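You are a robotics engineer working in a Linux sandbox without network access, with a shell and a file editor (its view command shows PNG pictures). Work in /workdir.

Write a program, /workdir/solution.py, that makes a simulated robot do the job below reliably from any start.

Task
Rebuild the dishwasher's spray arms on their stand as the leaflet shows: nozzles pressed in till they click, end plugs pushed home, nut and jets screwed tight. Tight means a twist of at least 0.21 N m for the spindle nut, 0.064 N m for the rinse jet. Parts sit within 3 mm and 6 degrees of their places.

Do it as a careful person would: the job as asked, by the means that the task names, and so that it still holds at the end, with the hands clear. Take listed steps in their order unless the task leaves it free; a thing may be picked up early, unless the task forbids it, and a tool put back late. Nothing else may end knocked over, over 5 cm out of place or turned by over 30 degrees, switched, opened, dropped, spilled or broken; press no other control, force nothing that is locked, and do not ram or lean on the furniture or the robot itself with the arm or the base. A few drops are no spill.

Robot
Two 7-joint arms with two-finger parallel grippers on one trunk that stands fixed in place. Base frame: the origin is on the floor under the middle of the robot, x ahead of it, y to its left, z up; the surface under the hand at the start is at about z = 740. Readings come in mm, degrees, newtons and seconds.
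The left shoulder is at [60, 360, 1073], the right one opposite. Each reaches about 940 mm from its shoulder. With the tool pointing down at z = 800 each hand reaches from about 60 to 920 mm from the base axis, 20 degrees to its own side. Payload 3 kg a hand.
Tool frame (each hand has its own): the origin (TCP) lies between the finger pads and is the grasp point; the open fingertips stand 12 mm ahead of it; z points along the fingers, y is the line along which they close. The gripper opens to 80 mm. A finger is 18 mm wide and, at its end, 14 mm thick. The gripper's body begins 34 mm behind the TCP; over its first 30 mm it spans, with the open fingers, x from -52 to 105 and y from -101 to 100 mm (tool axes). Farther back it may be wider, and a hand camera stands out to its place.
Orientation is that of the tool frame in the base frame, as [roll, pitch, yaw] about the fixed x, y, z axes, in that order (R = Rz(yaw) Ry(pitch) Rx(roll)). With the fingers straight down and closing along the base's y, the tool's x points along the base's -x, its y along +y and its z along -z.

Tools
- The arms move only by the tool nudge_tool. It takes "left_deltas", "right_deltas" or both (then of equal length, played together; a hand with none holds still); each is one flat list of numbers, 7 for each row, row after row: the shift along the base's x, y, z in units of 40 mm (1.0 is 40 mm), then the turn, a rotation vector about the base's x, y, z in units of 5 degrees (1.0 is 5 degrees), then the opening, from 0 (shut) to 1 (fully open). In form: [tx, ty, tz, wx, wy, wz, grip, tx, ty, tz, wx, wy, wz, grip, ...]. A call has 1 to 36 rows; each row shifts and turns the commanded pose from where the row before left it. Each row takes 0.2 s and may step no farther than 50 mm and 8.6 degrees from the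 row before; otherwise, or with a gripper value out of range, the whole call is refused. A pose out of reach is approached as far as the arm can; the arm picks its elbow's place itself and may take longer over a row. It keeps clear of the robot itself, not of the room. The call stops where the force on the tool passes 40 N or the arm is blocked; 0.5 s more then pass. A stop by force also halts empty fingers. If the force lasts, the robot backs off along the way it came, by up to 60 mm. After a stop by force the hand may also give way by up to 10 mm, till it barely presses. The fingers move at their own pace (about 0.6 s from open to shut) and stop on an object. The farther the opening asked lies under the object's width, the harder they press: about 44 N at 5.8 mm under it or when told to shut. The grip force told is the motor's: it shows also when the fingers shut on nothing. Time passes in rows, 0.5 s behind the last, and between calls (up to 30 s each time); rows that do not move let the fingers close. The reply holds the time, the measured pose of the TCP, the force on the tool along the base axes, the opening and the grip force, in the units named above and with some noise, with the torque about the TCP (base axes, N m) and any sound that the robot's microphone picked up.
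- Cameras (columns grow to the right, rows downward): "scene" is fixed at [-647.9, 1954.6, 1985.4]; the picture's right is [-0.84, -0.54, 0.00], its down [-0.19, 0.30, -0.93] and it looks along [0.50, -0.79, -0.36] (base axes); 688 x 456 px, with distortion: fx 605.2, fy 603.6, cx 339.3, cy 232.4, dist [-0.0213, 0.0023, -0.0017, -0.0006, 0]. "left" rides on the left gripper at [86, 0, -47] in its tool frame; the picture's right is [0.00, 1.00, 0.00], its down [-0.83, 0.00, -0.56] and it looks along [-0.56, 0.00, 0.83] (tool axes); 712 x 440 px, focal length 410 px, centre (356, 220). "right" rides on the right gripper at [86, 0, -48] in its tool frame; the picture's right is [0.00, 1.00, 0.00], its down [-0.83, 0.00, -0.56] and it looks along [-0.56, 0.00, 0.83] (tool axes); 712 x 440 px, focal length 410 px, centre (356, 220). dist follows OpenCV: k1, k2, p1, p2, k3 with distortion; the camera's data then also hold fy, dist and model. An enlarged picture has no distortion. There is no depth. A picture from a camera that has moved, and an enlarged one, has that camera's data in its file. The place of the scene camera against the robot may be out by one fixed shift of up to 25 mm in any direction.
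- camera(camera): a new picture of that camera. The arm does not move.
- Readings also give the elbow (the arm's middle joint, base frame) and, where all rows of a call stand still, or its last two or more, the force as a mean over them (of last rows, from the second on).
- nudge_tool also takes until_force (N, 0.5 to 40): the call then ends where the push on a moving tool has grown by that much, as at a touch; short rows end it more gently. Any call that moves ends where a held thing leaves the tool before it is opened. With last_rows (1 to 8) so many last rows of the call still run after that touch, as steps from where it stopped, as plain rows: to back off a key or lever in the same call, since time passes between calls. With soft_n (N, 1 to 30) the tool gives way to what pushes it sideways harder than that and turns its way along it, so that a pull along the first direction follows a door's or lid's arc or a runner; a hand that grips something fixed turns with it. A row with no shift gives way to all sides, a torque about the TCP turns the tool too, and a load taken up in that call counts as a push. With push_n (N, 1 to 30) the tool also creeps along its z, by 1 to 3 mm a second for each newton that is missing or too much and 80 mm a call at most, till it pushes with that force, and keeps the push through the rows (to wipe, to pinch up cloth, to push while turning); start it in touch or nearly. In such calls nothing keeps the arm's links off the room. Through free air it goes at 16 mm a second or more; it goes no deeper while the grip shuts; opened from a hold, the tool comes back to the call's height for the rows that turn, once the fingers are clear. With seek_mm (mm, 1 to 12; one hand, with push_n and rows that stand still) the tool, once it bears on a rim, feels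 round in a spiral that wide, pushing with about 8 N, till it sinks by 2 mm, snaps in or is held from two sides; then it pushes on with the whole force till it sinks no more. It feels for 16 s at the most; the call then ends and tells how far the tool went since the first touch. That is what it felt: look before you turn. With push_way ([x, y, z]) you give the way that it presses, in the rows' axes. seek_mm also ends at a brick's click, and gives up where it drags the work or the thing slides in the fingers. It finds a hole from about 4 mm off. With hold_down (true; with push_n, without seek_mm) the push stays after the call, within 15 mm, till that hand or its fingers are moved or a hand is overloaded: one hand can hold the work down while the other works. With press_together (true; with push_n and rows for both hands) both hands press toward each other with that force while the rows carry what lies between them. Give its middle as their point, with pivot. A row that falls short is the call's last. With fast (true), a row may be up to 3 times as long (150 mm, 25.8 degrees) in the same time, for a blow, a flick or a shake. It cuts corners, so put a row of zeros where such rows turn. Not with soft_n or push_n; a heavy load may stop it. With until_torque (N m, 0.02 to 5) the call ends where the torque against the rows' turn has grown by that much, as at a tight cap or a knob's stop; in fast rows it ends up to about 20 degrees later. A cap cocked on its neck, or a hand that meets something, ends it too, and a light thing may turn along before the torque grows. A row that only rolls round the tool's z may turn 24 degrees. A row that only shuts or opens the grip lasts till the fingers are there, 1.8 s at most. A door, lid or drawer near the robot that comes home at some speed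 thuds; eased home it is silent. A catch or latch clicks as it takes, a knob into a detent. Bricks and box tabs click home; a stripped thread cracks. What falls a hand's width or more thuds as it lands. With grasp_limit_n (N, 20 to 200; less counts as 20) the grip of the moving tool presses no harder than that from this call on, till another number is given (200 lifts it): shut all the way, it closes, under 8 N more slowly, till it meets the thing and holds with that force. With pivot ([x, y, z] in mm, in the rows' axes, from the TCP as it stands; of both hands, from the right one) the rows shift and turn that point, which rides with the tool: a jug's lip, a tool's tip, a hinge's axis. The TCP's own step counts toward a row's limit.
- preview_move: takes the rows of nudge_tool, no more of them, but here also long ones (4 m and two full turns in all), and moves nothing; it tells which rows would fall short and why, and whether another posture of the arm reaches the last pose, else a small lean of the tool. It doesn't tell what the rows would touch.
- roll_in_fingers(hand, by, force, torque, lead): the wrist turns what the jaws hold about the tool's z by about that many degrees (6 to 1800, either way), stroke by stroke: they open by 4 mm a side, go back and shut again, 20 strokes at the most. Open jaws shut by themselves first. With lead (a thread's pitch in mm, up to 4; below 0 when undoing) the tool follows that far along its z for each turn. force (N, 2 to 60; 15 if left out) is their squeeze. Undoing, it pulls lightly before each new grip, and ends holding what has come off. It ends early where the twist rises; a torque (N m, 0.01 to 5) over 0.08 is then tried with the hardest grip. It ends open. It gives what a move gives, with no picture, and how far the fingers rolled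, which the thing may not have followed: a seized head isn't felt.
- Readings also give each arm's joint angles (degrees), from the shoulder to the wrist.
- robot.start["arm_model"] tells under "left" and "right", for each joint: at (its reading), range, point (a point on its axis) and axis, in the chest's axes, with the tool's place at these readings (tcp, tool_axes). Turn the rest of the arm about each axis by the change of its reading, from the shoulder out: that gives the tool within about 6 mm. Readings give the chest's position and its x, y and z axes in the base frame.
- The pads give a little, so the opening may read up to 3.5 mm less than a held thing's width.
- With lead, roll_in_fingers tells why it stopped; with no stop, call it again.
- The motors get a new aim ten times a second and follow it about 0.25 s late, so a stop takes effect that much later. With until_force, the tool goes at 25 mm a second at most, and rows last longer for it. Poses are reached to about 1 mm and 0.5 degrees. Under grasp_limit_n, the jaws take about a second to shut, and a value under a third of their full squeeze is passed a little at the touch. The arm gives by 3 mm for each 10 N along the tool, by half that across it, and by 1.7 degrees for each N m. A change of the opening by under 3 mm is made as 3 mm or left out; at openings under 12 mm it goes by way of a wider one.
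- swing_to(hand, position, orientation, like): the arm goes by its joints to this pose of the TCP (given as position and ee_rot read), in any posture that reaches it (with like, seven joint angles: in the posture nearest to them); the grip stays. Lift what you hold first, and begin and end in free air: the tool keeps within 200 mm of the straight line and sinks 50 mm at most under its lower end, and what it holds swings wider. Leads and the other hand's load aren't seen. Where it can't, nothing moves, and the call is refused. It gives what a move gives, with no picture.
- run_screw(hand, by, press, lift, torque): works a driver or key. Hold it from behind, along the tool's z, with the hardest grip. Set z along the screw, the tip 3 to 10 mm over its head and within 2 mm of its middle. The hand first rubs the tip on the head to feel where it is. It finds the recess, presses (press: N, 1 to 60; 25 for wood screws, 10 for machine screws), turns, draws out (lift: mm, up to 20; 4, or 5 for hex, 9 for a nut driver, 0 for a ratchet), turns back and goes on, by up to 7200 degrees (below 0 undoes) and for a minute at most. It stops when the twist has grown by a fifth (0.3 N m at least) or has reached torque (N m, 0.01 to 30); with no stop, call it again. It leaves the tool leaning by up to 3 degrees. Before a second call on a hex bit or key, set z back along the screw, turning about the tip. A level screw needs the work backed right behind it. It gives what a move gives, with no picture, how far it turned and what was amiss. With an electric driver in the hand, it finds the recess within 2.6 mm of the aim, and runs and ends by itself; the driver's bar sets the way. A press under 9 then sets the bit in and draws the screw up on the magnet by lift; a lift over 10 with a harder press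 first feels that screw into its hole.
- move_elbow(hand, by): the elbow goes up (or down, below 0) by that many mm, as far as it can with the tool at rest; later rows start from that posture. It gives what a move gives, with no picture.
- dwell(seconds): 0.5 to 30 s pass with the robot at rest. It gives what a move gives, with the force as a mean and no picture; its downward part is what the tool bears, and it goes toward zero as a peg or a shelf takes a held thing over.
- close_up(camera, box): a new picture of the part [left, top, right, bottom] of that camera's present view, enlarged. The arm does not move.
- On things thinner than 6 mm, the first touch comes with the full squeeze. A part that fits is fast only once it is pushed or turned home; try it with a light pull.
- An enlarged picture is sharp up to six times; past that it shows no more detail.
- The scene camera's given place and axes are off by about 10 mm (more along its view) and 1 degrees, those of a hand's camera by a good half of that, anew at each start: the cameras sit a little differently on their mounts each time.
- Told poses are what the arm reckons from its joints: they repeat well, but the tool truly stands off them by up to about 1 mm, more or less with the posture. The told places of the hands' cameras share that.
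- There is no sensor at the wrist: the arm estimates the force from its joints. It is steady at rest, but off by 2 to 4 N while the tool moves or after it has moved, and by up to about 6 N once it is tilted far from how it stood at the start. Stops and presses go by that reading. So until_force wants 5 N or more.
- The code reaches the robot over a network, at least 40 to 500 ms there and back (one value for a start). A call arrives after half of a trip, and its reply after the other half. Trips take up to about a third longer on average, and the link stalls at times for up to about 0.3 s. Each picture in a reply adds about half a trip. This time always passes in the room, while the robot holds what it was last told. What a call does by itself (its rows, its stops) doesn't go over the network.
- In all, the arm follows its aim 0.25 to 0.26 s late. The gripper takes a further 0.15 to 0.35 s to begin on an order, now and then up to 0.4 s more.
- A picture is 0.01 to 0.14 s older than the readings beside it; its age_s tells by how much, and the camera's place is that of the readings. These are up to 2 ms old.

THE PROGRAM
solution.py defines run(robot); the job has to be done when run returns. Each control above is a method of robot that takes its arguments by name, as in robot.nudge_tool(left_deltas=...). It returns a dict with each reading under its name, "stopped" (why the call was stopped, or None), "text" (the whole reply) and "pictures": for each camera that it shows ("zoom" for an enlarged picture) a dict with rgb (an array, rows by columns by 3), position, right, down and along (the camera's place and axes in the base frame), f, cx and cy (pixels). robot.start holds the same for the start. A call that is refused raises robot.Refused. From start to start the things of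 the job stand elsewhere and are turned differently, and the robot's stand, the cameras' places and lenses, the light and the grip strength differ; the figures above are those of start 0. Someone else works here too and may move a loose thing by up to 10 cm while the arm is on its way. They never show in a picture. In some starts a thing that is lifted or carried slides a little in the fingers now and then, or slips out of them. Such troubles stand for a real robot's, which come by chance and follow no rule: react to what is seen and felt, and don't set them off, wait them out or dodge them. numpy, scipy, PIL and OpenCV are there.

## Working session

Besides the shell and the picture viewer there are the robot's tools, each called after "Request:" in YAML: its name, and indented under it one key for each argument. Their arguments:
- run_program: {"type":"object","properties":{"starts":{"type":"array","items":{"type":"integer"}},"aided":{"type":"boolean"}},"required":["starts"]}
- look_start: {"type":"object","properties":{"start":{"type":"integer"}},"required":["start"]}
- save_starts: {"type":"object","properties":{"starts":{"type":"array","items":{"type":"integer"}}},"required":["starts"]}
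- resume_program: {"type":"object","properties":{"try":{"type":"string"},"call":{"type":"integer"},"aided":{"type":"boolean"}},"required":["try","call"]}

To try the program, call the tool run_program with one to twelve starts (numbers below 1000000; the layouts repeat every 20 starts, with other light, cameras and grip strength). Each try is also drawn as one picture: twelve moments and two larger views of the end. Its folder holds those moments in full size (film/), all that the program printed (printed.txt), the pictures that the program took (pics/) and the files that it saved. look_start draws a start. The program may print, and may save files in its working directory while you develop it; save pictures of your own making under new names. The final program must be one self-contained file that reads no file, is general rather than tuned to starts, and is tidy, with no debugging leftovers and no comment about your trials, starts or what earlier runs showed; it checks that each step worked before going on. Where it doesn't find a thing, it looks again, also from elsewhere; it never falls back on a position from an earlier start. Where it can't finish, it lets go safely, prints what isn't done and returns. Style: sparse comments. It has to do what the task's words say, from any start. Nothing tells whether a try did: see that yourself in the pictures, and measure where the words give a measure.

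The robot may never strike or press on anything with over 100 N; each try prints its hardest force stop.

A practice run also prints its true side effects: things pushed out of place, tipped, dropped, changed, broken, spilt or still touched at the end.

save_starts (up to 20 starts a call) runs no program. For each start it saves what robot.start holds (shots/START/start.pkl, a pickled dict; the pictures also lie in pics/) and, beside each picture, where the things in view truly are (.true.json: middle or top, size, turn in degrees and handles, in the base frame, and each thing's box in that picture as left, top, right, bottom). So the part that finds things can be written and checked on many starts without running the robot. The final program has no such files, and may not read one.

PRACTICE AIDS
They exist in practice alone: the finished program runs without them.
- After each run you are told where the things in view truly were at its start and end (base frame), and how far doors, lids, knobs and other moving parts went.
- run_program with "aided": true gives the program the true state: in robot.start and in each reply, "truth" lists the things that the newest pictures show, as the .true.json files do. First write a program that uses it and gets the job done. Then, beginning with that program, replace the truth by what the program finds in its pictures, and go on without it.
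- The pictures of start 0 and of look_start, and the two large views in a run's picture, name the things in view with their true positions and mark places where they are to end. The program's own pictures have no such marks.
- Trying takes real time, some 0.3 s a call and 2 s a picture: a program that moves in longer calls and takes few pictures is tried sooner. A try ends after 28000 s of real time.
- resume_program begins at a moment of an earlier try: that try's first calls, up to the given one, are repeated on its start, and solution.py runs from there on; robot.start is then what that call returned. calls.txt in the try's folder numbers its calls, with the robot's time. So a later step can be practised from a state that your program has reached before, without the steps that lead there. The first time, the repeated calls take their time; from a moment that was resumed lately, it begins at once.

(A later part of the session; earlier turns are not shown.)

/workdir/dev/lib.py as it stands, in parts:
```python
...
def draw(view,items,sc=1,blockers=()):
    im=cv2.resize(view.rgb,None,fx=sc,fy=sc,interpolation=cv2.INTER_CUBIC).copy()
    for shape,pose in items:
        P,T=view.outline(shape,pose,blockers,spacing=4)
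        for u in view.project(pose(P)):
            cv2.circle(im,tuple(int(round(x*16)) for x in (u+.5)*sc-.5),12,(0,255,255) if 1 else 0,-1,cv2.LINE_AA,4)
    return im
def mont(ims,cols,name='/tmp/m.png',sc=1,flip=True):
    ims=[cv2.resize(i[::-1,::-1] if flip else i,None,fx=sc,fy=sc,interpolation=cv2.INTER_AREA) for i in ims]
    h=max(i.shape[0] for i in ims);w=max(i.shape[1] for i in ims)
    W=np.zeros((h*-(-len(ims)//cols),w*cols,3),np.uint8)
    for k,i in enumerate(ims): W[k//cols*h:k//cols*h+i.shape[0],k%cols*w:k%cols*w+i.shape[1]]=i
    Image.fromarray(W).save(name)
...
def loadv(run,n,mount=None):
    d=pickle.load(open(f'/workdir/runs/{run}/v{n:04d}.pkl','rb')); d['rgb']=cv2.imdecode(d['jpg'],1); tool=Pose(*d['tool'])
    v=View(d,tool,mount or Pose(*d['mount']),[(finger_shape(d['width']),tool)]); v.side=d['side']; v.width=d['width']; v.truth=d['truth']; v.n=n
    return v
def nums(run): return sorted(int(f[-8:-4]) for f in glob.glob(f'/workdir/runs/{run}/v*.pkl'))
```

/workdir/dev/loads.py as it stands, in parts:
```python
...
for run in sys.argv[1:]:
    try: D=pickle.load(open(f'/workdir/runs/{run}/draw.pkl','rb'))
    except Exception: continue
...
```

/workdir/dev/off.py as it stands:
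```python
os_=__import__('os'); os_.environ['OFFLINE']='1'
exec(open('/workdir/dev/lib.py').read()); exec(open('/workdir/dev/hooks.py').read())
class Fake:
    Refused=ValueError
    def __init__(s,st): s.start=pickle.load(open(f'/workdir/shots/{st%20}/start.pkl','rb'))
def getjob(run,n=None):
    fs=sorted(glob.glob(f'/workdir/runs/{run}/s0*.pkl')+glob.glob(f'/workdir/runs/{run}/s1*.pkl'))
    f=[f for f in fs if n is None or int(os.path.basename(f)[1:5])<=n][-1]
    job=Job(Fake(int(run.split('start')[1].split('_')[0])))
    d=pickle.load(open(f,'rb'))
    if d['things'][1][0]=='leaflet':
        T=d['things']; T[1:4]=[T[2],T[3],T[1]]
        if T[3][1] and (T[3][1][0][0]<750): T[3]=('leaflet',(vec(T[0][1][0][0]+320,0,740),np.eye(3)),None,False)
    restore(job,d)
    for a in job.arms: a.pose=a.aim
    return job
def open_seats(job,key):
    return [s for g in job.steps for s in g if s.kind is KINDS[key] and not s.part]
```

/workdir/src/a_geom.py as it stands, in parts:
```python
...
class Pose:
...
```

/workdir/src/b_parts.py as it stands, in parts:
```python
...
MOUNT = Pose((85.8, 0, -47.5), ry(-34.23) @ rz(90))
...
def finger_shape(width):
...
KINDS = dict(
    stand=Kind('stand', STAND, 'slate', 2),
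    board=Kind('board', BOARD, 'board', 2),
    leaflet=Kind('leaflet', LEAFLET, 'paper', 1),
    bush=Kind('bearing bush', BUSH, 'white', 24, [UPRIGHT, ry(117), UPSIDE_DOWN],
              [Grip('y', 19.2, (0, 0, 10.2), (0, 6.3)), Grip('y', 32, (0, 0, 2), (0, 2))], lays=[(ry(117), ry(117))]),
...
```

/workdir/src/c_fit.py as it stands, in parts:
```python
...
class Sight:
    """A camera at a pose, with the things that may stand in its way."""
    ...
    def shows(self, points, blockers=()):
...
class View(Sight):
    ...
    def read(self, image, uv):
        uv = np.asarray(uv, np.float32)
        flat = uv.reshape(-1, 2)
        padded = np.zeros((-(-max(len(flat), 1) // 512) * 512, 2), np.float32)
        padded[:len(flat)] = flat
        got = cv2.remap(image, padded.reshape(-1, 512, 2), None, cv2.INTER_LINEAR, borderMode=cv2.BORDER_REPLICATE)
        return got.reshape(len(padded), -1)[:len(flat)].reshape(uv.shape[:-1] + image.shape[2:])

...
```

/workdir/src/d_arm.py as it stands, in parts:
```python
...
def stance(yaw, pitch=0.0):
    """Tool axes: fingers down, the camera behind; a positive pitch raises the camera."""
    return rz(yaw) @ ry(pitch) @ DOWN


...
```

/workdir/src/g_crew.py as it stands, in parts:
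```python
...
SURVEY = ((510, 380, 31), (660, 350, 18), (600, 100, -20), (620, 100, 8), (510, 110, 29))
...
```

View /tmp/m.png

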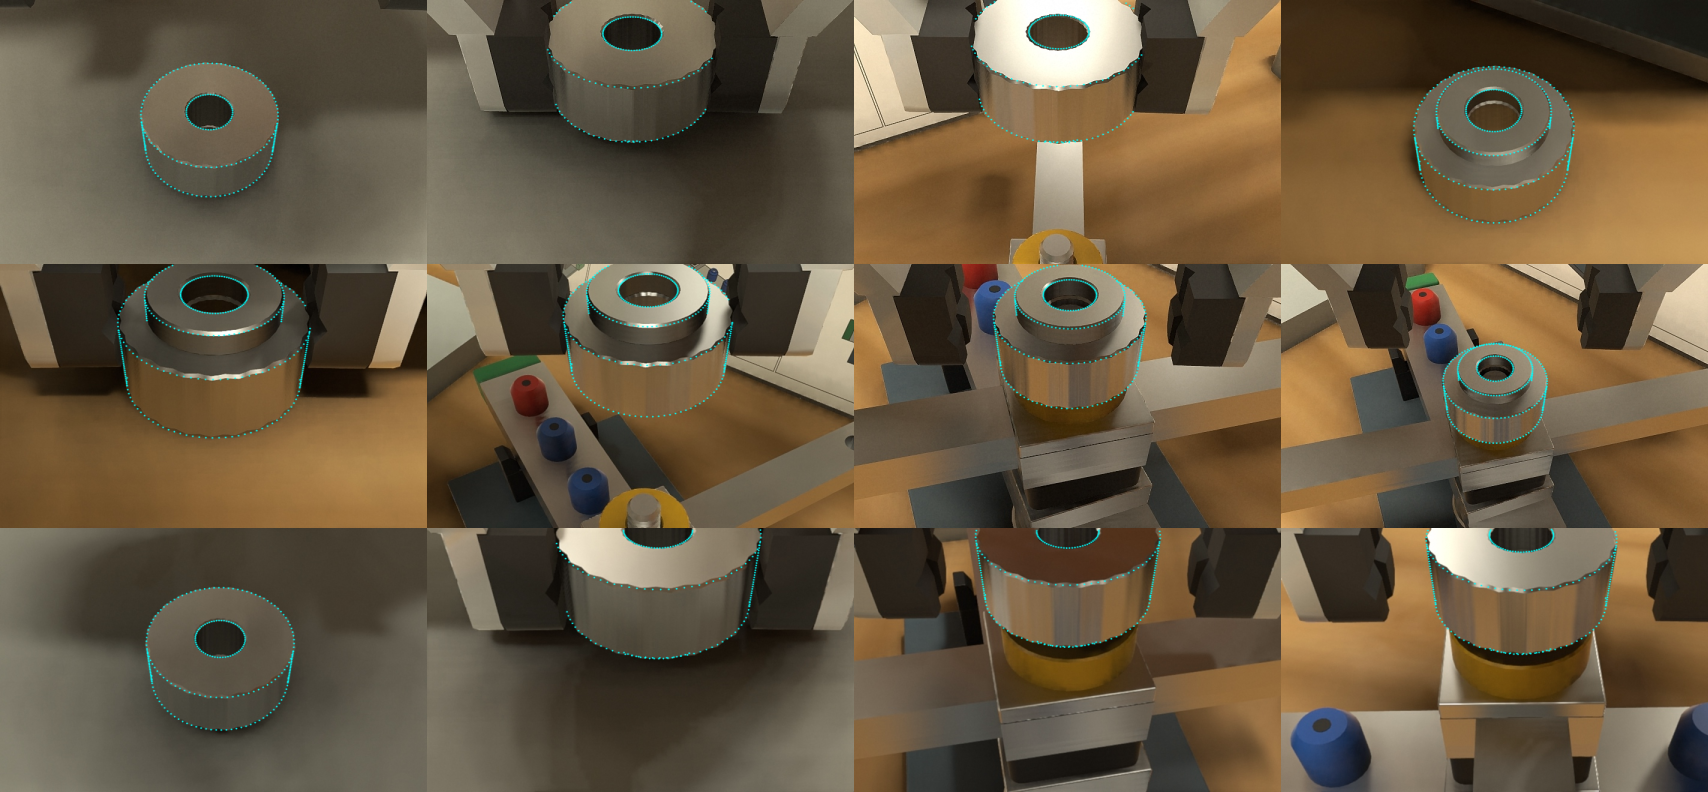

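```bash
cd /workdir; W=300 dev/lg 026_start15 835 | grep -v "hyp\|sight" | head -32; echo; W=300 dev/lg 026_start19 1150 | grep -v "hyp\|sight" | head -24; grep "^\[87[0-2] " runs/026_start15/log.txt | cut -c1-400
```

```text
[836 1936s] inspect 836 rinse jet [-0.05 -0.12  0.2   0.26 -0.18 19.38] 0.2 0.85 0.26
[836 1936s] rolled 0.0 2.675511477561713 0.19786457365262322
[836 1936s] TRUTH [('spray arm stand', [553.0, -63.0, 793.0], 11.0, 0), ('steel wash arm', [554.0, -63.0, 788.0], 11.0, 0), ('steel rinse arm', [553.0, -63.0, 820.0], 10.0, 0), ('rinse jet', [537.0, 27.0, 829.0], 0.0, 0)]
[837 1959s]   . roll_in_fingers {'hand': 'right', 'by': 359.23124651494436, 'force': 15, 'torque': 0.11, 'lead': 1.0} [537.7, 27.6, 839.5] [-179.5, 0.4, -170.5] F[-0.5, -0.6, 1.3] T[0.05, -0.07, -0.18] w23.2 g0.1 q[38, 30, 1, 113, -2, 37, 31] fingers rolled: 64.0 strokes: 3 stopped: the twist at the
[839 1959s] inspect 839 rinse jet [ 0.15 -0.32  0.05  0.44 -0.1  42.46] 0.1 0.85 0.53
[839 1959s] rolled 0.11 0.19786457365262322 0.05025687200259199
[839 1959s] TRUTH [('spray arm stand', [553.0, -63.0, 793.0], 11.0, 0), ('steel wash arm', [554.0, -63.0, 788.0], 11.0, 0), ('steel rinse arm', [553.0, -63.0, 820.0], 10.0, 0), ('rinse jet', [537.0, 27.0, 829.0], -79.0, 0)]
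[842 1962s] inspect 842 rinse jet [ 0.06 -0.1   0.33  0.16 -0.09 -0.76] 0.3 0.81 0.7
[842 1962s] TRUTH [('spray arm stand', [553.0, -63.0, 793.0], 11.0, 0), ('steel wash arm', [554.0, -63.0, 788.0], 11.0, 0), ('rinse jet', [537.0, 27.0, 829.0], -79.0, 0)]
[846 1969s] inspect 846 end plug [-1.46 -0.74 -0.13 -0.43  0.74  1.07] 1.6 0.59 0.81
[850 1974s] inspect 850 end plug [ 3.09  0.51 -0.22  0.07 -0.04  0.37] 3.1 0.57 0.98
[850 1974s] plan end plug left 0.7 final [714.63 -33.2  783.56] [11.  0.] [711.56 -33.8  783.56] [11.  0.] [-3.25 -0.    2.  ] 36 7.0
[853 1983s]   . preview_move {'left_deltas': 16} every row is in reach
[854 1983s]   . preview_move {'left_deltas': 21} every row is in reach
[857 1991s] plan end plug left 0.8 final [709.71 -34.87 786.71] [12. -5.] [710.72 -35.05 783.41] [11.  8.] [2.57 0.   1.62] 36 7.0
[858 1991s]   . preview_move {'left_deltas': 3} every row is in reach
[859 1991s]   . preview_move {'left_deltas': 11} every row is in reach
[864 2001s]   . nudge_tool {'left_deltas': 6, 'until_force': 9} [707.5, -33.7, 788.4] [-179.9, 5.7, -168.2] F[-0.2, -0.1, 1.9] T[-0.11, 0.26, -0.12] w50.0 g0.0 q[33, 57, -2, 74, -4, 45, 46]
[869 2009s] grip end plug 35.5 36 [-0.03 -0.05  0.37  0.25  0.26 -0.04]
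[870 2009s] load 870 end plug [-9.18 -0.05  9.86  0.05 17.71 -0.03] 0.67 35.5
[871 2012s] TROUBLE the left arm did not get through (out of reach)
[875 2022s] plan end plug right 1.1 final [716.98 -32.26 773.81] [12. 18.] [710.64 -34.76 783.3 ] [11. -7.] [-5.16 -0.    2.64] 36 7.0
[877 2025s] TROUBLE the left arm did not get through (out of reach)
[878 2026s] plan end plug right 1.1 final [716.98 -32.26 773.81] [12. 18.] [710.64 -34.76 783.3 ] [11. -7.] [-5.16 -0.    2.64] 36 7.0
[880 2029s] TROUBLE the left arm did not get through (out of reach)
[881 2031s] plan end plug right 1.1 final [716.98 -32.26 773.81] [12. 18.] [710.64 -34.76 783.3 ] [11. -7.] [-5.16 -0.    2.64] 36 7.0
[883 2034s] TROUBLE the left arm did not get through (out of reach)
[884 2035s] plan end plug right 1.1 final [716.98 -32.26 773.81] [12. 18.] [710.64 -34.76 783.3 ] [11. -7.] [-5.16 -0.    2.64] 36 7.0
[886 2038s] TROUBLE the left arm did not get through (out of reach)
[887 2039s] plan end plug right 1.1 final [716.98 -32.26 773.81] [12. 18.] [710.64 -34.76 783.3 ] [11. -7.] [-5.16 -0.    2.64] 36 7.0
[890 2047s]   . preview_move {'right_deltas': 28} right hand would fall short: row 20 (row 20: the arm is stretched; short by 20.0 mm and 1.0 degrees; another posture of the arm reaches the last pose)
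[890 2047s] plan end plug left 2.0 final [716.98 -32.26 773.81] [12. 18.] [710.64 -34.76 783.3 ] [11. -7.] [-5.16 -0.    2.64] 36 7.0

[1150 2616s] mouth 1150 rinse arm [ 0.1  -0.24 -0.07  0.    0.    0.  ] 0.81
[1155 2624s] over [-0.33 -0.04 -0.18  0.19 -0.05 -0.33] [-0.6  0.   0.1]
[1156 2627s]   . nudge_tool {'right_deltas': 12, 'until_force': 6} [463.8, 37.5, 841.8] [-180.0, 0.2, -103.7] F[-0.8, 1.1, 0.7] T[-0.26, -0.07, 0.11] w13.9 g37.1 q[42, 24, 3, 124, -2, 32, -30] stopped in row 8 (right hand): the force on the tool changed by as much as was asked; the commanded pose no
[1156 2627s] advance -3 6 True 2.8 [-0.8  1.1  0.7] False
[1157 2689s]   . roll_in_fingers {'hand': 'right', 'by': 1303.6492572110346, 'force': 15, 'torque': 0.11, 'lead': 1.0} [464.1, 38.0, 842.7] [-179.4, -0.4, 85.4] F[0.3, 0.5, -1.0] T[-0.21, 0.22, -0.01] w23.8 g0.0 q[81, 29, -36, 122, 30, 37, 119] fingers rolled: 1070.0 strokes: 7
[1159 2689s] inspect 1159 rinse jet [ 0.03  0.05  0.23  0.29 -0.26 10.65] 0.2 0.86 0.55
[1159 2689s] rolled 0.0 2.8212479366973184 0.23029165661580464
[1159 2689s] TRUTH [('spray arm stand', [488.0, -51.0, 793.0], 17.0, 0), ('steel wash arm', [489.0, -50.0, 788.0], 16.0, 0), ('steel rinse arm', [489.0, -51.0, 820.0], -164.0, 0), ('rinse jet', [463.0, 37.0, 829.0], -64.0, 0)]
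[1160 2710s]   . roll_in_fingers {'hand': 'right', 'by': 370.90499638168967, 'force': 15, 'torque': 0.11, 'lead': 1.0} [464.0, 37.6, 842.8] [179.6, 0.2, -103.0] F[-0.1, 0.3, -0.4] T[-0.16, 0.04, -0.03] w22.8 g0.2 q[46, 24, -1, 124, 2, 33, -34] fingers rolled: 2.0 strokes: 2 stopped: the twist at the
[1162 2710s] inspect 1162 rinse jet [ 0.19  0.05 -0.38 -0.01  0.12 50.83] -0.4 0.86 0.44
[1162 2710s] rolled 0.11 0.23029165661580464 -0.3822655813438587
[1162 2710s] TRUTH [('spray arm stand', [488.0, -51.0, 793.0], 17.0, 0), ('steel wash arm', [489.0, -50.0, 788.0], 16.0, 0), ('steel rinse arm', [489.0, -51.0, 820.0], -164.0, 0), ('rinse jet', [463.0, 37.0, 829.0], -73.0, 0)]
[1165 2712s] inspect 1165 rinse jet [ 0.15 -0.09 -0.15 -0.03  0.05 -0.19] -0.1 0.86 0.44
[1165 2712s] TRUTH [('spray arm stand', [488.0, -51.0, 793.0], 17.0, 0), ('steel wash arm', [489.0, -50.0, 788.0], 16.0, 0), ('rinse jet', [463.0, 37.0, 829.0], -73.0, 0)]
[1169 2716s] inspect 1169 end plug [-1.22 -0.49  0.1   0.1  -0.38  1.89] 1.3 0.55 0.86
[1173 2721s] inspect 1173 end plug [ 4.83  1.16 -0.26  0.06 -0.19 -0.85] 5.0 0.53 0.97
[1173 2721s] plan end plug left 0.6 final [647.3   -3.66 783.64] [16. -0.] [642.55  -5.09 783.64] [17. -0.] [-3.25 -0.    2.  ] 36 7.0
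[1176 2730s]   . preview_move {'left_deltas': 28} every row is in reach
[1177 2730s]   . preview_move {'left_deltas': 20} every row is in reach
[1180 2737s] plan end plug left 0.6 final [643.06  -3.37 786.81] [16. -5.] [643.35  -5.11 783.51] [16.  7.] [-10.63  -0.     3.08] 36 7.0
[1181 2737s]   . preview_move {'left_deltas': 3} every row is in reach
[1182 2737s]   . preview_move {'left_deltas': 11} every row is in reach
[1188 2747s]   . nudge_tool {'left_deltas': 7, 'until_force': 9} [639.1, -5.5, 796.4] [-180.0, 5.3, -163.8] F[-0.3, -2.1, -1.2] T[0.19, -0.06, 0.07] w50.0 g0.1 q[41, 44, -9, 97, 3, 36, 48]
[1191 2752s] grip end plug 35.1 36 [-0.06  0.19  0.12 -0.07 -0.12  0.09]
[870 2009s]    hyp [ 0.  0.  0.  0. -0.  0.] 0.0
[870 2009s]    hyp [-9.67  0.01 -0.63  0.   -0.    0.  ] 0.76
[870 2009s]    hyp [  6.54   0.     0.6    0.   -30.     0.  ] 0.0
[870 2009s]    hyp [  4.14   0.     3.    -0.   -24.    -0.  ] 0.0
[870 2009s]    hyp [  6.27   0.     2.42   0.   -18.    -0.  ] 0.0
[870 2009s]    hyp [  8.41   0.     1.86   0.   -12.    -0.  ] 0.0
[870 2009s]    hyp [11.75  0.1   0.89  0.07 -6.2  -0.05] 0.65
[870 2009s]    hyp [-9.68  0.01 -0.66  0.06 -0.12 -0.03] 0.77
[870 2009s]    hyp [ 0.92  0.07  0.38 -0.07  4.8   0.05] 0.58
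[870 2009s]    hyp [-4.62  0.    6.34  0.03 12.03 -0.01] 0.79
[870 2009s]    hyp [-9.18 -0.05  9.86  0.05 17.71 -0.03] 0.83
[870 2009s]    hyp [-8.57 -0.18  9.81  0.12 21.52 -0.06] 0.79
[870 2009s]    hyp [-5.17 -0.16  8.3   0.03 28.16 -0.02] 0.7
[870 2009s] load 870 end plug [-9.18 -0.05  9.86  0.05 17.71 -0.03] 0.67 35.5
[871 2012s]   . nudge_tool {'left_deltas': 31} [709.5, -34.0, 788.9] [179.6, -15.6, -168.3] F[-4.1, -0.8, -5.6] T[-0.42, -0.08, 0.02] w35.5 g21.3 q[27, 79, 6, 29, 4, 84, 39] left hand out of reach, approached as far as the arm can: row 9 (row 9: the arm is stretched; short by 1.0 mm and 3.0 degrees) head pan, tilt: [-2.3, 49.6]
[871 2012s] TROUBLE the left arm did not get through (out of reach)
[872 2014s]   . nudge_tool {'left_deltas': 2} [709.8, -33.8, 788.9] [179.6, -15.6, -168.2] F[-3.5, -0.9, -6.2] T[-0.4, -0.08, 0.02] w35.5 g21.8 q[27, 79, 6, 29, 4, 84, 39] head pan, tilt: [-2.3, 49.6]
```

```bash
cd /workdir; W=250 dev/lg 026_start19 190 | grep -v "hyp\|preview\|sight [0-9]* \(board\|stand\|wash\|blue\)" | awk '/plan red/{on=1} on' | head -64; echo;  W=250 dev/lg 026_start16 230 | grep -v "hyp\|preview" | head -30
```

```text
[304 588s] plan red nozzle right 8.9 RELAY [336.14  76.27 748.47] [32. -0.] [385.   135.   768.34] [-30.  -0.] [-5.85  0.    3.  ] 17.0 7.0
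[310 613s] sight 310 red nozzle [ 1.3   1.42  0.02  0.   -0.    0.01] 0.69
[311 613s] sight 311 red nozzle [-0.19 -0.24  0.14  0.    0.    0.33] 0.75
[316 621s]   . nudge_tool {'right_deltas': 7, 'until_force': 9} [339.7, 78.7, 755.1] [180.0, 0.0, -148.0] F[-0.3, -0.1, 1.0] T[-0.09, 0.02, 0.16] w31.1 g0.0 q[-83, -39, 146, 127, 49, 28, -8]
[319 626s] grip red nozzle 15.3 17.0 [-0.3  -0.04 -0.28 -0.    0.   -0.02]
[320 626s] load 320 red nozzle [ 0.93 -0.08 -1.66  0.   -0.    0.  ] 0.57 15.3
[324 636s]   . nudge_tool {'right_deltas': 15, 'until_force': 5} [388.0, 132.7, 774.2] [180.0, 0.1, 149.9] F[-0.5, -1.0, 0.9] T[-0.02, 0.08, 0.09] w15.3 g37.1 q[-78, -50, 135, 113, 54, 42, 53] stopped in row 9 (right hand): the force on the tool chan
[324 636s] laid [-0.21 -0.54  1.95 -0.05 -0.09 -0.1 ] [-0.5 -1.   0.9]
[327 640s] plan red nozzle right 6.6 final [385.   135.   768.34] [-30.  45.] [376.39 -86.15 791.87] [-133.  -45.] [-6.05  0.   15.08] 17.0 7.0
[331 648s] sight 331 red nozzle [ 0.24 -0.9  -0.   -0.    0.    0.51] 0.59
[332 648s] sight 332 red nozzle [-0.03 -0.01  0.06  0.   -0.   -0.46] 0.66
[337 657s]   . nudge_tool {'right_deltas': 7, 'until_force': 9} [398.2, 127.2, 776.8] [179.7, -45.1, 150.4] F[1.5, 0.2, 4.4] T[-0.33, 0.42, 0.15] w31.4 g0.1 q[-103, -52, 142, 101, 76, 80, 29]
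[342 664s] grip red nozzle 15.1 17.0 [1.43 0.85 2.45 0.   0.   0.25]
[343 664s] load 343 red nozzle [-0.04 -0.14 -0.55 -0.   -0.    0.  ] 0.68 15.1
[349 679s] load 349 red nozzle [ 0.06 -0.07 -0.09  0.   -0.   -0.  ] 0.74 15.3
[351 679s] mouth 351 wash arm [0.13 0.07 0.05 0.   0.   0.  ] 0.71
[356 688s] over [ 0.44 -0.41  0.25  0.07  0.23  0.09] [1.3 0.5 0.2]
[357 690s]   . nudge_tool {'right_deltas': 8, 'until_force': 8} [380.6, -80.3, 814.3] [-179.7, 45.1, 47.5] F[1.6, 0.9, 3.2] T[-0.27, 0.37, 0.02] w15.3 g37.2 q[-104, -37, 146, 116, 14, 79, -197] stopped in row 6 (right hand): the force on the tool cha
[357 690s] advance 1 8 True 6.9 [1.6 0.9 3.2] False
[358 694s]   . nudge_tool {'right_deltas': 11, 'until_force': 24} [380.3, -80.6, 808.4] [-179.6, 45.0, 47.6] F[3.3, 1.8, 0.4] T[-0.29, 0.31, -0.01] w15.3 g36.8 q[-104, -38, 146, 116, 15, 79, -198] heard: snap stopped in row 11 (right hand): the force
[358 694s] advance -9 24 True 1.0 [3.3 1.8 0.4] True
[363 698s] inspect 363 red nozzle [ 0.69 -0.18  1.43 -0.08  0.36 -0.  ] 1.4 0.72 0.85
[363 698s] TRUTH [('spray arm stand', [487.0, -52.0, 793.0], 17.0, 0), ('steel wash arm', [486.0, -52.0, 788.0], 17.0, 0), ('blue wash nozzle', [564.0, -28.0, 796.0], 32.0, 0), ('blue wash nozzle', [531.0, -38.0, 795.0], 58.0, 0), ('blue wash nozzle'
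[363 698s] plan red nozzle right 12.7 RELAY [432.99 320.24 748.5 ] [98. -8.] [430.   135.   768.35] [-135.   -8.] [-6.45 -2.17  7.27] 21.0 7.0
[367 712s] sight 367 red nozzle [-1.48  1.93  0.   -0.    0.   36.71] 0.61
[368 712s] sight 368 red nozzle [ 0.03  0.18  0.03  0.   -0.   -0.48] 0.63
[368 712s] plan red nozzle right 8.9 RELAY [431.53 322.34 748.54] [90. -0.] [430.   140.   768.35] [-120.   -0.] [-0.6  -7.67  3.6 ] 21.2 7.0
[372 722s] sight 372 red nozzle [ -10.71   -8.07   -0.     -0.     -0.   -114.  ] 0.52
[373 722s] sight 373 red nozzle [ 2.87  0.01 -0.01 -0.   -0.   16.29] 0.53
[373 722s] plan red nozzle left 11.5 RELAY [423.69 314.28 748.53] [82. 30.] [535.   275.   768.36] [30. 30.] [-7.07  0.   15.36] 17.0 1.5
[379 741s] sight 379 red nozzle [ 8.39  4.7  -0.01 -0.    0.   99.4 ] 0.7
[380 741s] sight 380 red nozzle [-0.1   0.18 -0.02 -0.    0.   -0.63] 0.76
[380 741s] plan red nozzle right 9.1 RELAY [431.98 319.16 748.5 ] [91.  0.] [430.   135.   768.36] [-30.   0.] [-5.9   2.37  3.6 ] 21.2 7.0
[386 763s] sight 386 red nozzle [ -5.98  -4.7   -0.    -0.     0.   -75.59] 0.53
[387 763s] sight 387 red nozzle [ -0.41   0.62  -0.     0.     0.   -12.44] 0.57
[387 763s] plan red nozzle left 7.8 final [425.6  315.08 748.49] [93. 45.] [595.8  -17.2  792.34] [-133.  -45.] [-6.05  0.   15.08] 17.0 7.0
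[393 780s] sight 393 red nozzle [ 6.11  4.08 -0.   -0.   -0.   86.4 ] 0.63
[394 780s] sight 394 red nozzle [-0.03  0.09  0.01  0.    0.    1.5 ] 0.78
[394 780s] plan red nozzle right 9.1 RELAY [431.68 319.26 748.5 ] [91.  0.] [430.   135.   768.36] [-30.   0.] [-5.9   2.37  3.6 ] 21.2 7.0
[398 793s] TROUBLE found no free grasp on the red nozzle
[398 793s] plan red nozzle right 9.0 RELAY [431.68 319.26 748.5 ] [91.  0.] [430.   135.   768.36] [-120.    0.] [-5.9   2.37  3.6 ] 21.2 7.0
[402 808s] sight 402 red nozzle [ -4.91  -4.18   0.    -0.     0.   -71.88] 0.34
[406 821s] sight 406 end plug [1.12 0.26 0.01 0.   0.   1.24] 0.71
[406 821s] sight 406 end plug [ 2.2  -0.33  0.    0.    0.    0.19] 0.74
[406 821s] found red nozzle [424.9 314.2 748.5] z[-0.  1.  0.] yaw 90.1 0.64
[406 821s] plan red nozzle left 7.9 final [424.87 314.22 748.53] [90. 45.] [595.8  -17.2  792.34] [-133.  -45.] [-6.05  0.   15.08] 17.0 7.0
[410 830s] sight 410 red nozzle [ 7.14  4.74 -0.    0.    0.   90.3 ] 0.61
[411 830s] sight 411 red nozzle [0.   0.08 0.03 0.   0.   0.21] 0.78
[411 830s] plan red nozzle right 9.1 RELAY [432.01 319.03 748.55] [91.  0.] [430.   135.   768.37] [-30.   0.] [-5.9   2.37  3.6 ] 21.2 7.0
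[417 853s] sight 417 red nozzle [ -12.06   -4.92   -0.      0.     -0.   -119.89] 0.51
[418 853s] sight 418 red nozzle [ 1.02  0.29 -0.    0.    0.    6.82] 0.55
[418 853s] plan red nozzle left 14.7 RELAY [420.98 314.4  748.55] [90. 22.] [530.   275.   768.38] [53. 22.] [ 8.3  -2.66 11.97] 20.0 3.0
[424 872s] sight 424 red nozzle [ 11.25   4.26  -0.    -0.     0.   115.67] 0.67
[425 872s] sight 425 red nozzle [-0.  -0.   0.  -0.   0.  -2.1] 0.76
[425 872s] plan red nozzle right 9.3 RELAY [432.23 318.66 748.55] [91.  0.] [430.   135.   768.38] [-30.   0.] [-7.67  0.6   3.6 ] 21.2 7.0
[431 893s] sight 431 red nozzle [ -12.08   -4.07   -0.     -0.     -0.   -117.26] 0.54
[432 893s] sight 432 red nozzle [ 1.2   0.11  0.    0.   -0.    5.86] 0.54
[432 893s] plan red nozzle left 14.3 RELAY [421.34 314.69 748.55] [92. 22.] [535.   275.   768.38] [53. 22.] [ 7.09 -2.47 11.52] 20.0 3.0
[436 904s] TROUBLE found no free grasp on the red nozzle
[436 904s] plan red nozzle left 14.3 RELAY [421.34 314.69 748.55] [92. 22.] [535.   275.   768.38] [53. 22.] [ 7.09 -2.47 11.52] 20.0 3.0
[440 914s] sight 440 red nozzle [ 10.97   3.74  -0.    -0.     0.   108.39] 0.59
[441 914s] sight 441 red nozzle [-0.3  -0.79 -0.05  0.    0.    2.94] 0.75
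[441 914s] plan red nozzle right 9.3 RELAY [432.02 317.64 748.5 ] [91. -0.] [430.   135.   768.38] [-30.  -0.] [-0.6  -7.67  3.6 ] 21.2 7.0
[447 935s] sight 447 red nozzle [ -4.95  -2.49   0.    -0.    -0.   -72.21] 0.34

[230 453s]   . nudge_tool {'right_deltas': 8, 'until_force': 8} [369.0, -36.1, 812.6] [-179.8, -7.8, 150.6] F[-3.1, -1.1, 3.0] T[0.04, -0.11, 0.2] w15.8 g23.3 q[-78, -26, 128, 141, 54, 36, 34] stopped in row 8 (right hand): the force on the tool chan
[230 453s] advance 1 8 True 5.4 [-3.1 -1.1  3. ] False
[231 456s]   . nudge_tool {'right_deltas': 10, 'until_force': 24} [369.1, -36.1, 805.9] [-179.9, -7.8, 150.7] F[-2.7, -3.8, 23.1] T[-0.06, 0.07, 0.19] w15.8 g22.8 q[-79, -28, 130, 141, 56, 35, 33] heard: snap
[231 456s] advance -9 24 False -1.3 [-2.7 -3.8 23.1] True
[235 460s] sight 235 wash arm [-0.67 -0.37  0.02  0.    0.    0.03] 0.79
[236 460s] inspect 236 blue nozzle [-0.02 -0.24 -0.82  0.17  0.16 -0.  ] -0.8 0.75 0.45
[236 460s] TRUTH [('spray arm stand', [446.0, -14.0, 793.0], 15.0, 0), ('steel wash arm', [446.0, -14.0, 788.0], 15.0, 0), ('blue wash nozzle', [367.0, -36.0, 795.0], -95.0, 0), ('blue wash nozzle', [286.0, 284.0, 748.0], 135.0, 90), ('blue wash nozz
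[258 494s] sight 246 stand [ 0.56 -1.    0.04 -0.    0.    0.06] 0.77
[258 494s] sight 238 board [ 0.14 -0.11 -0.    0.    0.    0.01] 0.86
[258 494s] sight 250 board [ 0.22 -0.92  0.12  0.    0.   -0.02] 0.84
[258 494s] sight 250 red nozzle [ 0.43 -1.54  0.01  0.    0.    0.  ] 0.76
[258 494s] sight 250 red nozzle [-0.59 -0.28  0.    0.    0.    0.  ] 0.72
[258 494s] sight 250 end plug [0.12 0.01 0.01 0.   0.   0.46] 0.81
[258 494s] sight 250 end plug [-0.19  0.04  0.02  0.    0.   -0.05] 0.77
[258 494s] sight 238 thrust ring [-0.22 -0.2  -0.    0.    0.    0.  ] 0.82
[258 494s] sight 238 rinse jet [0.01 0.09 0.01 0.   0.   2.62] 0.64
[258 494s] sight 238 rinse jet [ 0.18  0.03  0.    0.    0.   -0.17] 0.61
[258 494s] sight 238 rinse arm [-0.17 -0.03 -0.03  0.    0.    0.12] 0.74
[258 494s] sight 238 square coupling [ 0.45 -0.04 -0.02  0.    0.   -0.71] 0.77
[258 494s] sight 238 spindle nut [-0.43 -0.15 -0.01  0.    0.    0.  ] 0.72
[258 494s] found blue nozzle [289.6 283.5 754. ] z[ 0. -0. -1.] yaw 0.0 0.66
[258 494s] TROUBLE found no way to take the blue nozzle
[259 516s] TROUBLE found no way to take the blue nozzle
[260 521s] TROUBLE found no way to take the blue nozzle
[261 526s] TROUBLE found no way to take the blue nozzle
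[262 531s] TROUBLE found no way to take the blue nozzle
[263 536s] TROUBLE found no way to take the blue nozzle
[264 541s] TROUBLE found no way to take the blue nozzle
[265 546s] TROUBLE found no way to take the blue nozzle
[266 551s] TROUBLE found no way to take the blue nozzle
```

```bash
cd /workdir; python3 - <<'E'
exec(open('/workdir/dev/lib.py').read())
K={k.name:k for k in KINDS.values()}; ims=[]
for run,ns in (('026_start19',(367,368,372,373,379,380,386,387)),('026_start16',(248,250,254,256))):
  D=pickle.load(open(f'/workdir/runs/{run}/draw.pkl','rb'))
  for n in ns:
    v=loadv(run,n); im=draw(v,[(K[d[1]].shape,Pose(d[2],d[3])) for d in D if d[0]==n and d[1] not in('stand','board')])[::-1,::-1].copy()
    cv2.putText(im,str(n),(8,425),0,1.1,(255,255,0),2); ims.append(im)
mont(ims,4,sc=.65,flip=False)
E
grep -n "found\|mount" runs/026_start16/log.txt | head -30 | cut -c1-150
```

```text
14:[22 41s] mount right [ 4.74  4.98 -5.33  0.12  0.21  0.  ] [446.3 -13.6 739.4] z[ 0. -0.  1.] yaw 15.3 0.714080959394783
26:[42 80s] mount left [-0.92 -3.59 -8.53  0.12  0.2   0.54] [446.3 -13.9 739.7] z[-0. -0.  1.] yaw 15.3 0.46416625128162686
30:[44 87s] found board [ 458.  -339.6  740. ] z[0. 0. 1.] yaw 1.6 0.85
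31:[44 87s] found board [474.9 337.7 740.1] z[0. 0. 1.] yaw 174.9 0.81
32:[44 87s] found leaflet [768.8 -29.3 740.2] z[0. 0. 1.] yaw 0.9 0.73
33:[44 87s] found blue nozzle [365.5 352.3 760. ] z[0. 0. 1.] yaw 0.0 0.74
34:[44 87s] found blue nozzle [377.1 182.8 748.5] z[0.75 0.67 0.  ] yaw 41.7 0.71
35:[44 87s] found blue nozzle [489.1 214.1 748.5] z[-0.61 -0.79  0.  ] yaw -127.5 0.66
36:[44 87s] found red nozzle [360.4 292.5 760. ] z[0. 0. 1.] yaw 0.0 0.74
37:[44 87s] found red nozzle [475.2 342.6 760. ] z[0. 0. 1.] yaw 0.0 0.7
38:[44 87s] found end plug [598.6 287.1 760. ] z[0. 0. 1.] yaw 83.6 0.78
39:[44 87s] found end plug [530.8 293.2 760. ] z[0. 0. 1.] yaw 85.0 0.75
40:[44 87s] found thrust ring [ 406.2 -286.   759.8] z[0. 0. 1.] yaw 0.0 0.81
41:[44 87s] found rinse jet [ 578.1 -341.5  760. ] z[0. 0. 1.] yaw 32.4 0.64
42:[44 87s] found rinse jet [ 576.2 -281.5  760. ] z[0. 0. 1.] yaw 29.9 0.61
43:[44 87s] found wash arm [481.2 412.7 760.1] z[0. 0. 1.] yaw 174.9 0.78
44:[44 87s] found rinse arm [ 460.2 -417.5  759.9] z[0. 0. 1.] yaw 1.6 0.72
45:[44 87s] found square coupling [ 348.6 -354.2  760. ] z[0. 0. 1.] yaw 0.1 0.77
46:[44 87s] found bearing bush [ 341.5 -287.7  760. ] z[0. 0. 1.] yaw 0.0 0.69
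47:[44 87s] found spindle nut [ 498.4 -342.6  759.7] z[0. 0. 1.] yaw 0.0 0.7
352:[258 494s] found blue nozzle [289.6 283.5 754. ] z[ 0. -0. -1.] yaw 0.0 0.66
353:[258 494s] TROUBLE found no way to take the blue nozzle
355:[259 516s] TROUBLE found no way to take the blue nozzle
357:[260 521s] TROUBLE found no way to take the blue nozzle
359:[261 526s] TROUBLE found no way to take the blue nozzle
361:[262 531s] TROUBLE found no way to take the blue nozzle
363:[263 536s] TROUBLE found no way to take the blue nozzle
365:[264 541s] TROUBLE found no way to take the blue nozzle
367:[265 546s] TROUBLE found no way to take the blue nozzle
369:[266 551s] TROUBLE found no way to take the blue nozzleTraceback (most recent call last):
  File "<stdin>", line 6, in <module>
  File "<string>", line 51, in loadv
FileNotFoundError: [Errno 2] No such file or directory: '/workdir/runs/026_start16/v0248.pkl'
```

View /tmp/m.png

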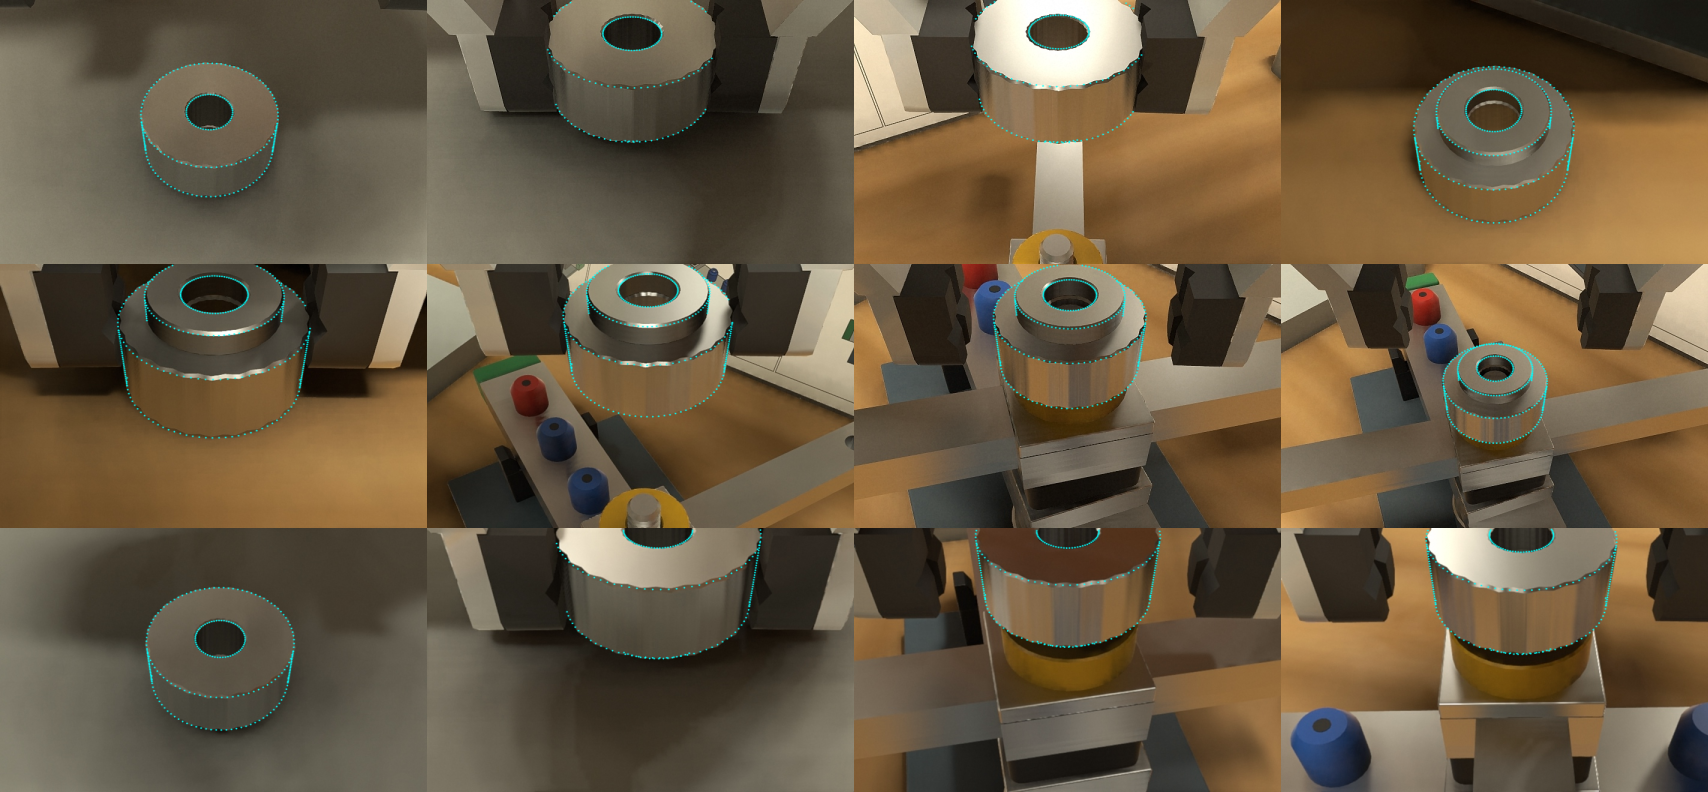

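```bash
cd /workdir; cat > dev/mv.py <<'E'
# mv.py cols scale run:n,n,... run:n-n
exec(open('/workdir/dev/lib.py').read())
K={k.name:k for k in KINDS.values()}; ims=[]
for a in sys.argv[3:]:
  run,spec=a.split(':'); run=run if 'start' in run else run.replace('_','_start'); al=nums(run); ns=[]
  for s in spec.split(','):
    lo,hi=(map(int,s.split('-')) if '-' in s else (int(s),)*2); ns+=[n for n in al if lo<=n<=hi]
  try: D=pickle.load(open(f'/workdir/runs/{run}/draw.pkl','rb'))
  except Exception: D=[]
  for n in ns:
    v=loadv(run,n); im=draw(v,[(K[d[1]].shape,Pose(d[2],d[3])) for d in D if d[0]==n and d[1] not in('board',) and not os.environ.get('RAW')])[::-1,::-1].copy()
    cv2.putText(im,run[9:]+' '+str(n),(8,425),0,1.1,(255,255,0),2); ims.append(im)
mont(ims,int(sys.argv[1]),sc=float(sys.argv[2]),flip=False)
E
python3 dev/mv.py 4 .62 026_19:367-387 026_16:247-258
```

```text
(no output)
```

View /tmp/m.png

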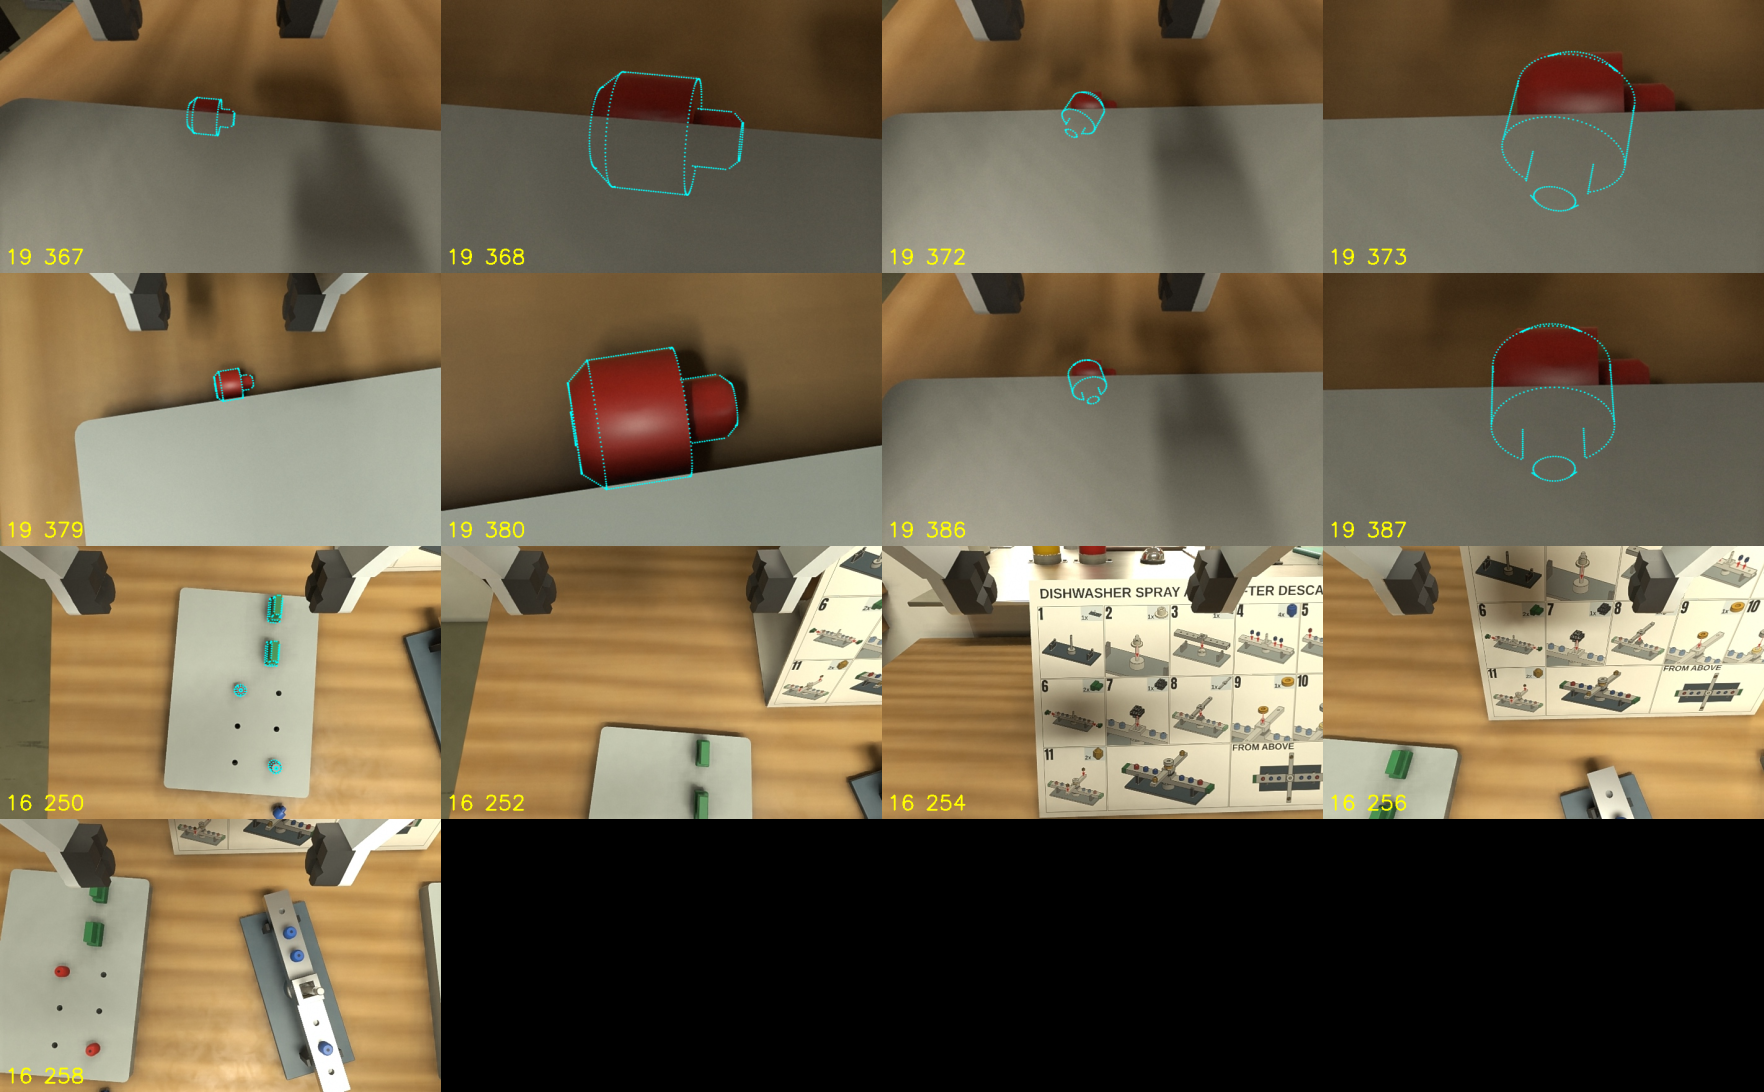

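```bash
cd /workdir; python3 - <<'E'
exec(open('/workdir/dev/off.py').read())
import json
P=[]
for s in range(20):
    T={}
    for f in glob.glob(f'shots/{s}/**/*.true.json',recursive=True):
        d=json.load(open(f)); d=d if isinstance(d,list) else d.get('things',d)
        for t in d:
            c=t.get('centre') or t.get('top')
            if c: T[(t['name'],tuple(c))]=c
    noz=[c for (n,_),c in T.items() if 'nozzle' in n and c[2]<755]; b=[c for (n,_),c in T.items() if 'board' in n]
    print(s,[(int(c[0]),int(c[1])) for c in noz],'boards',[(int(c[0]),int(c[1])) for c in b])
    P+=noz
P=np.array(P)
for sign in (1,):
  for x,y,p in SURVEY+((430,330,36),(440,380,31)):
    tool=Pose((x,y,1060),stance(0,p)); S=Sight(tool@MOUNT,[(finger_shape(80),tool)])
    xs=np.arange(150,1100,10); print((x,y,p),[ (yy,(lambda a:(int(a.min()),int(a.max())) if len(a) else None)(xs[S.shows(np.c_[xs,0*xs+yy,0*xs+748])])) for yy in (0,150,300,450,600)])
E
```

```text
0 [(426, 216), (661, 383), (595, 250)] boards [(595, 250), (577, -372)]
1 [(456, 144), (423, 237)] boards []
2 [(473, 195), (500, 165), (547, 122)] boards []
3 [(518, 477), (362, 345)] boards []
4 [(499, 168), (543, 424), (414, 234)] boards []
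5 [(505, 110), (475, 227), (620, 376)] boards []
6 [(402, 362)] boards []
7 [(425, 312), (600, 172), (500, 176)] boards []
8 [(472, 344), (467, 369), (561, 527), (683, 280), (514, 279)] boards []
9 [(449, 126), (533, 128), (581, 126), (425, 279)] boards []
10 [(459, 317), (442, 273), (600, 319), (499, 578)] boards []
11 [(543, 173), (391, 351), (395, 253)] boards []
12 [(375, 241), (445, 175), (483, 425), (510, 172), (372, 294)] boards []
13 [(667, 120), (596, 123), (462, 234), (627, 244)] boards [(627, 244)]
14 [(543, 213)] boards []
15 [(543, 397), (408, 280), (455, 132), (414, 224)] boards []
16 [(286, 284), (380, 186), (488, 211)] boards []
17 [(527, 175), (375, 224), (552, 420), (495, 122)] boards []
18 [(379, 304)] boards []
19 [(328, 140), (523, 327), (482, 54), (338, 77), (428, 318)] boards []
(510, 380, 31) [(0, None), (150, (280, 610)), (300, (280, 700)), (450, (280, 700)), (600, (280, 610))]
(660, 350, 18) [(0, (740, 950)), (150, (520, 850)), (300, (520, 960)), (450, (520, 960)), (600, (520, 850))]
(600, 100, -20) [(0, (670, 1090)), (150, (670, 1090)), (300, (670, 1090)), (450, (770, 1090)), (600, (990, 1090))]
(620, 100, 8) [(0, (540, 1050)), (150, (540, 1050)), (300, (540, 1050)), (450, (710, 990)), (600, None)]
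(510, 110, 29) [(0, (300, 710)), (150, (300, 710)), (300, (300, 620)), (450, (470, 700)), (600, None)]
(430, 330, 36) [(0, (170, 570)), (150, (170, 500)), (300, (170, 580)), (450, (170, 580)), (600, (170, 570))]
(440, 380, 31) [(0, None), (150, (210, 540)), (300, (210, 630)), (450, (210, 630)), (600, (210, 540))]
```

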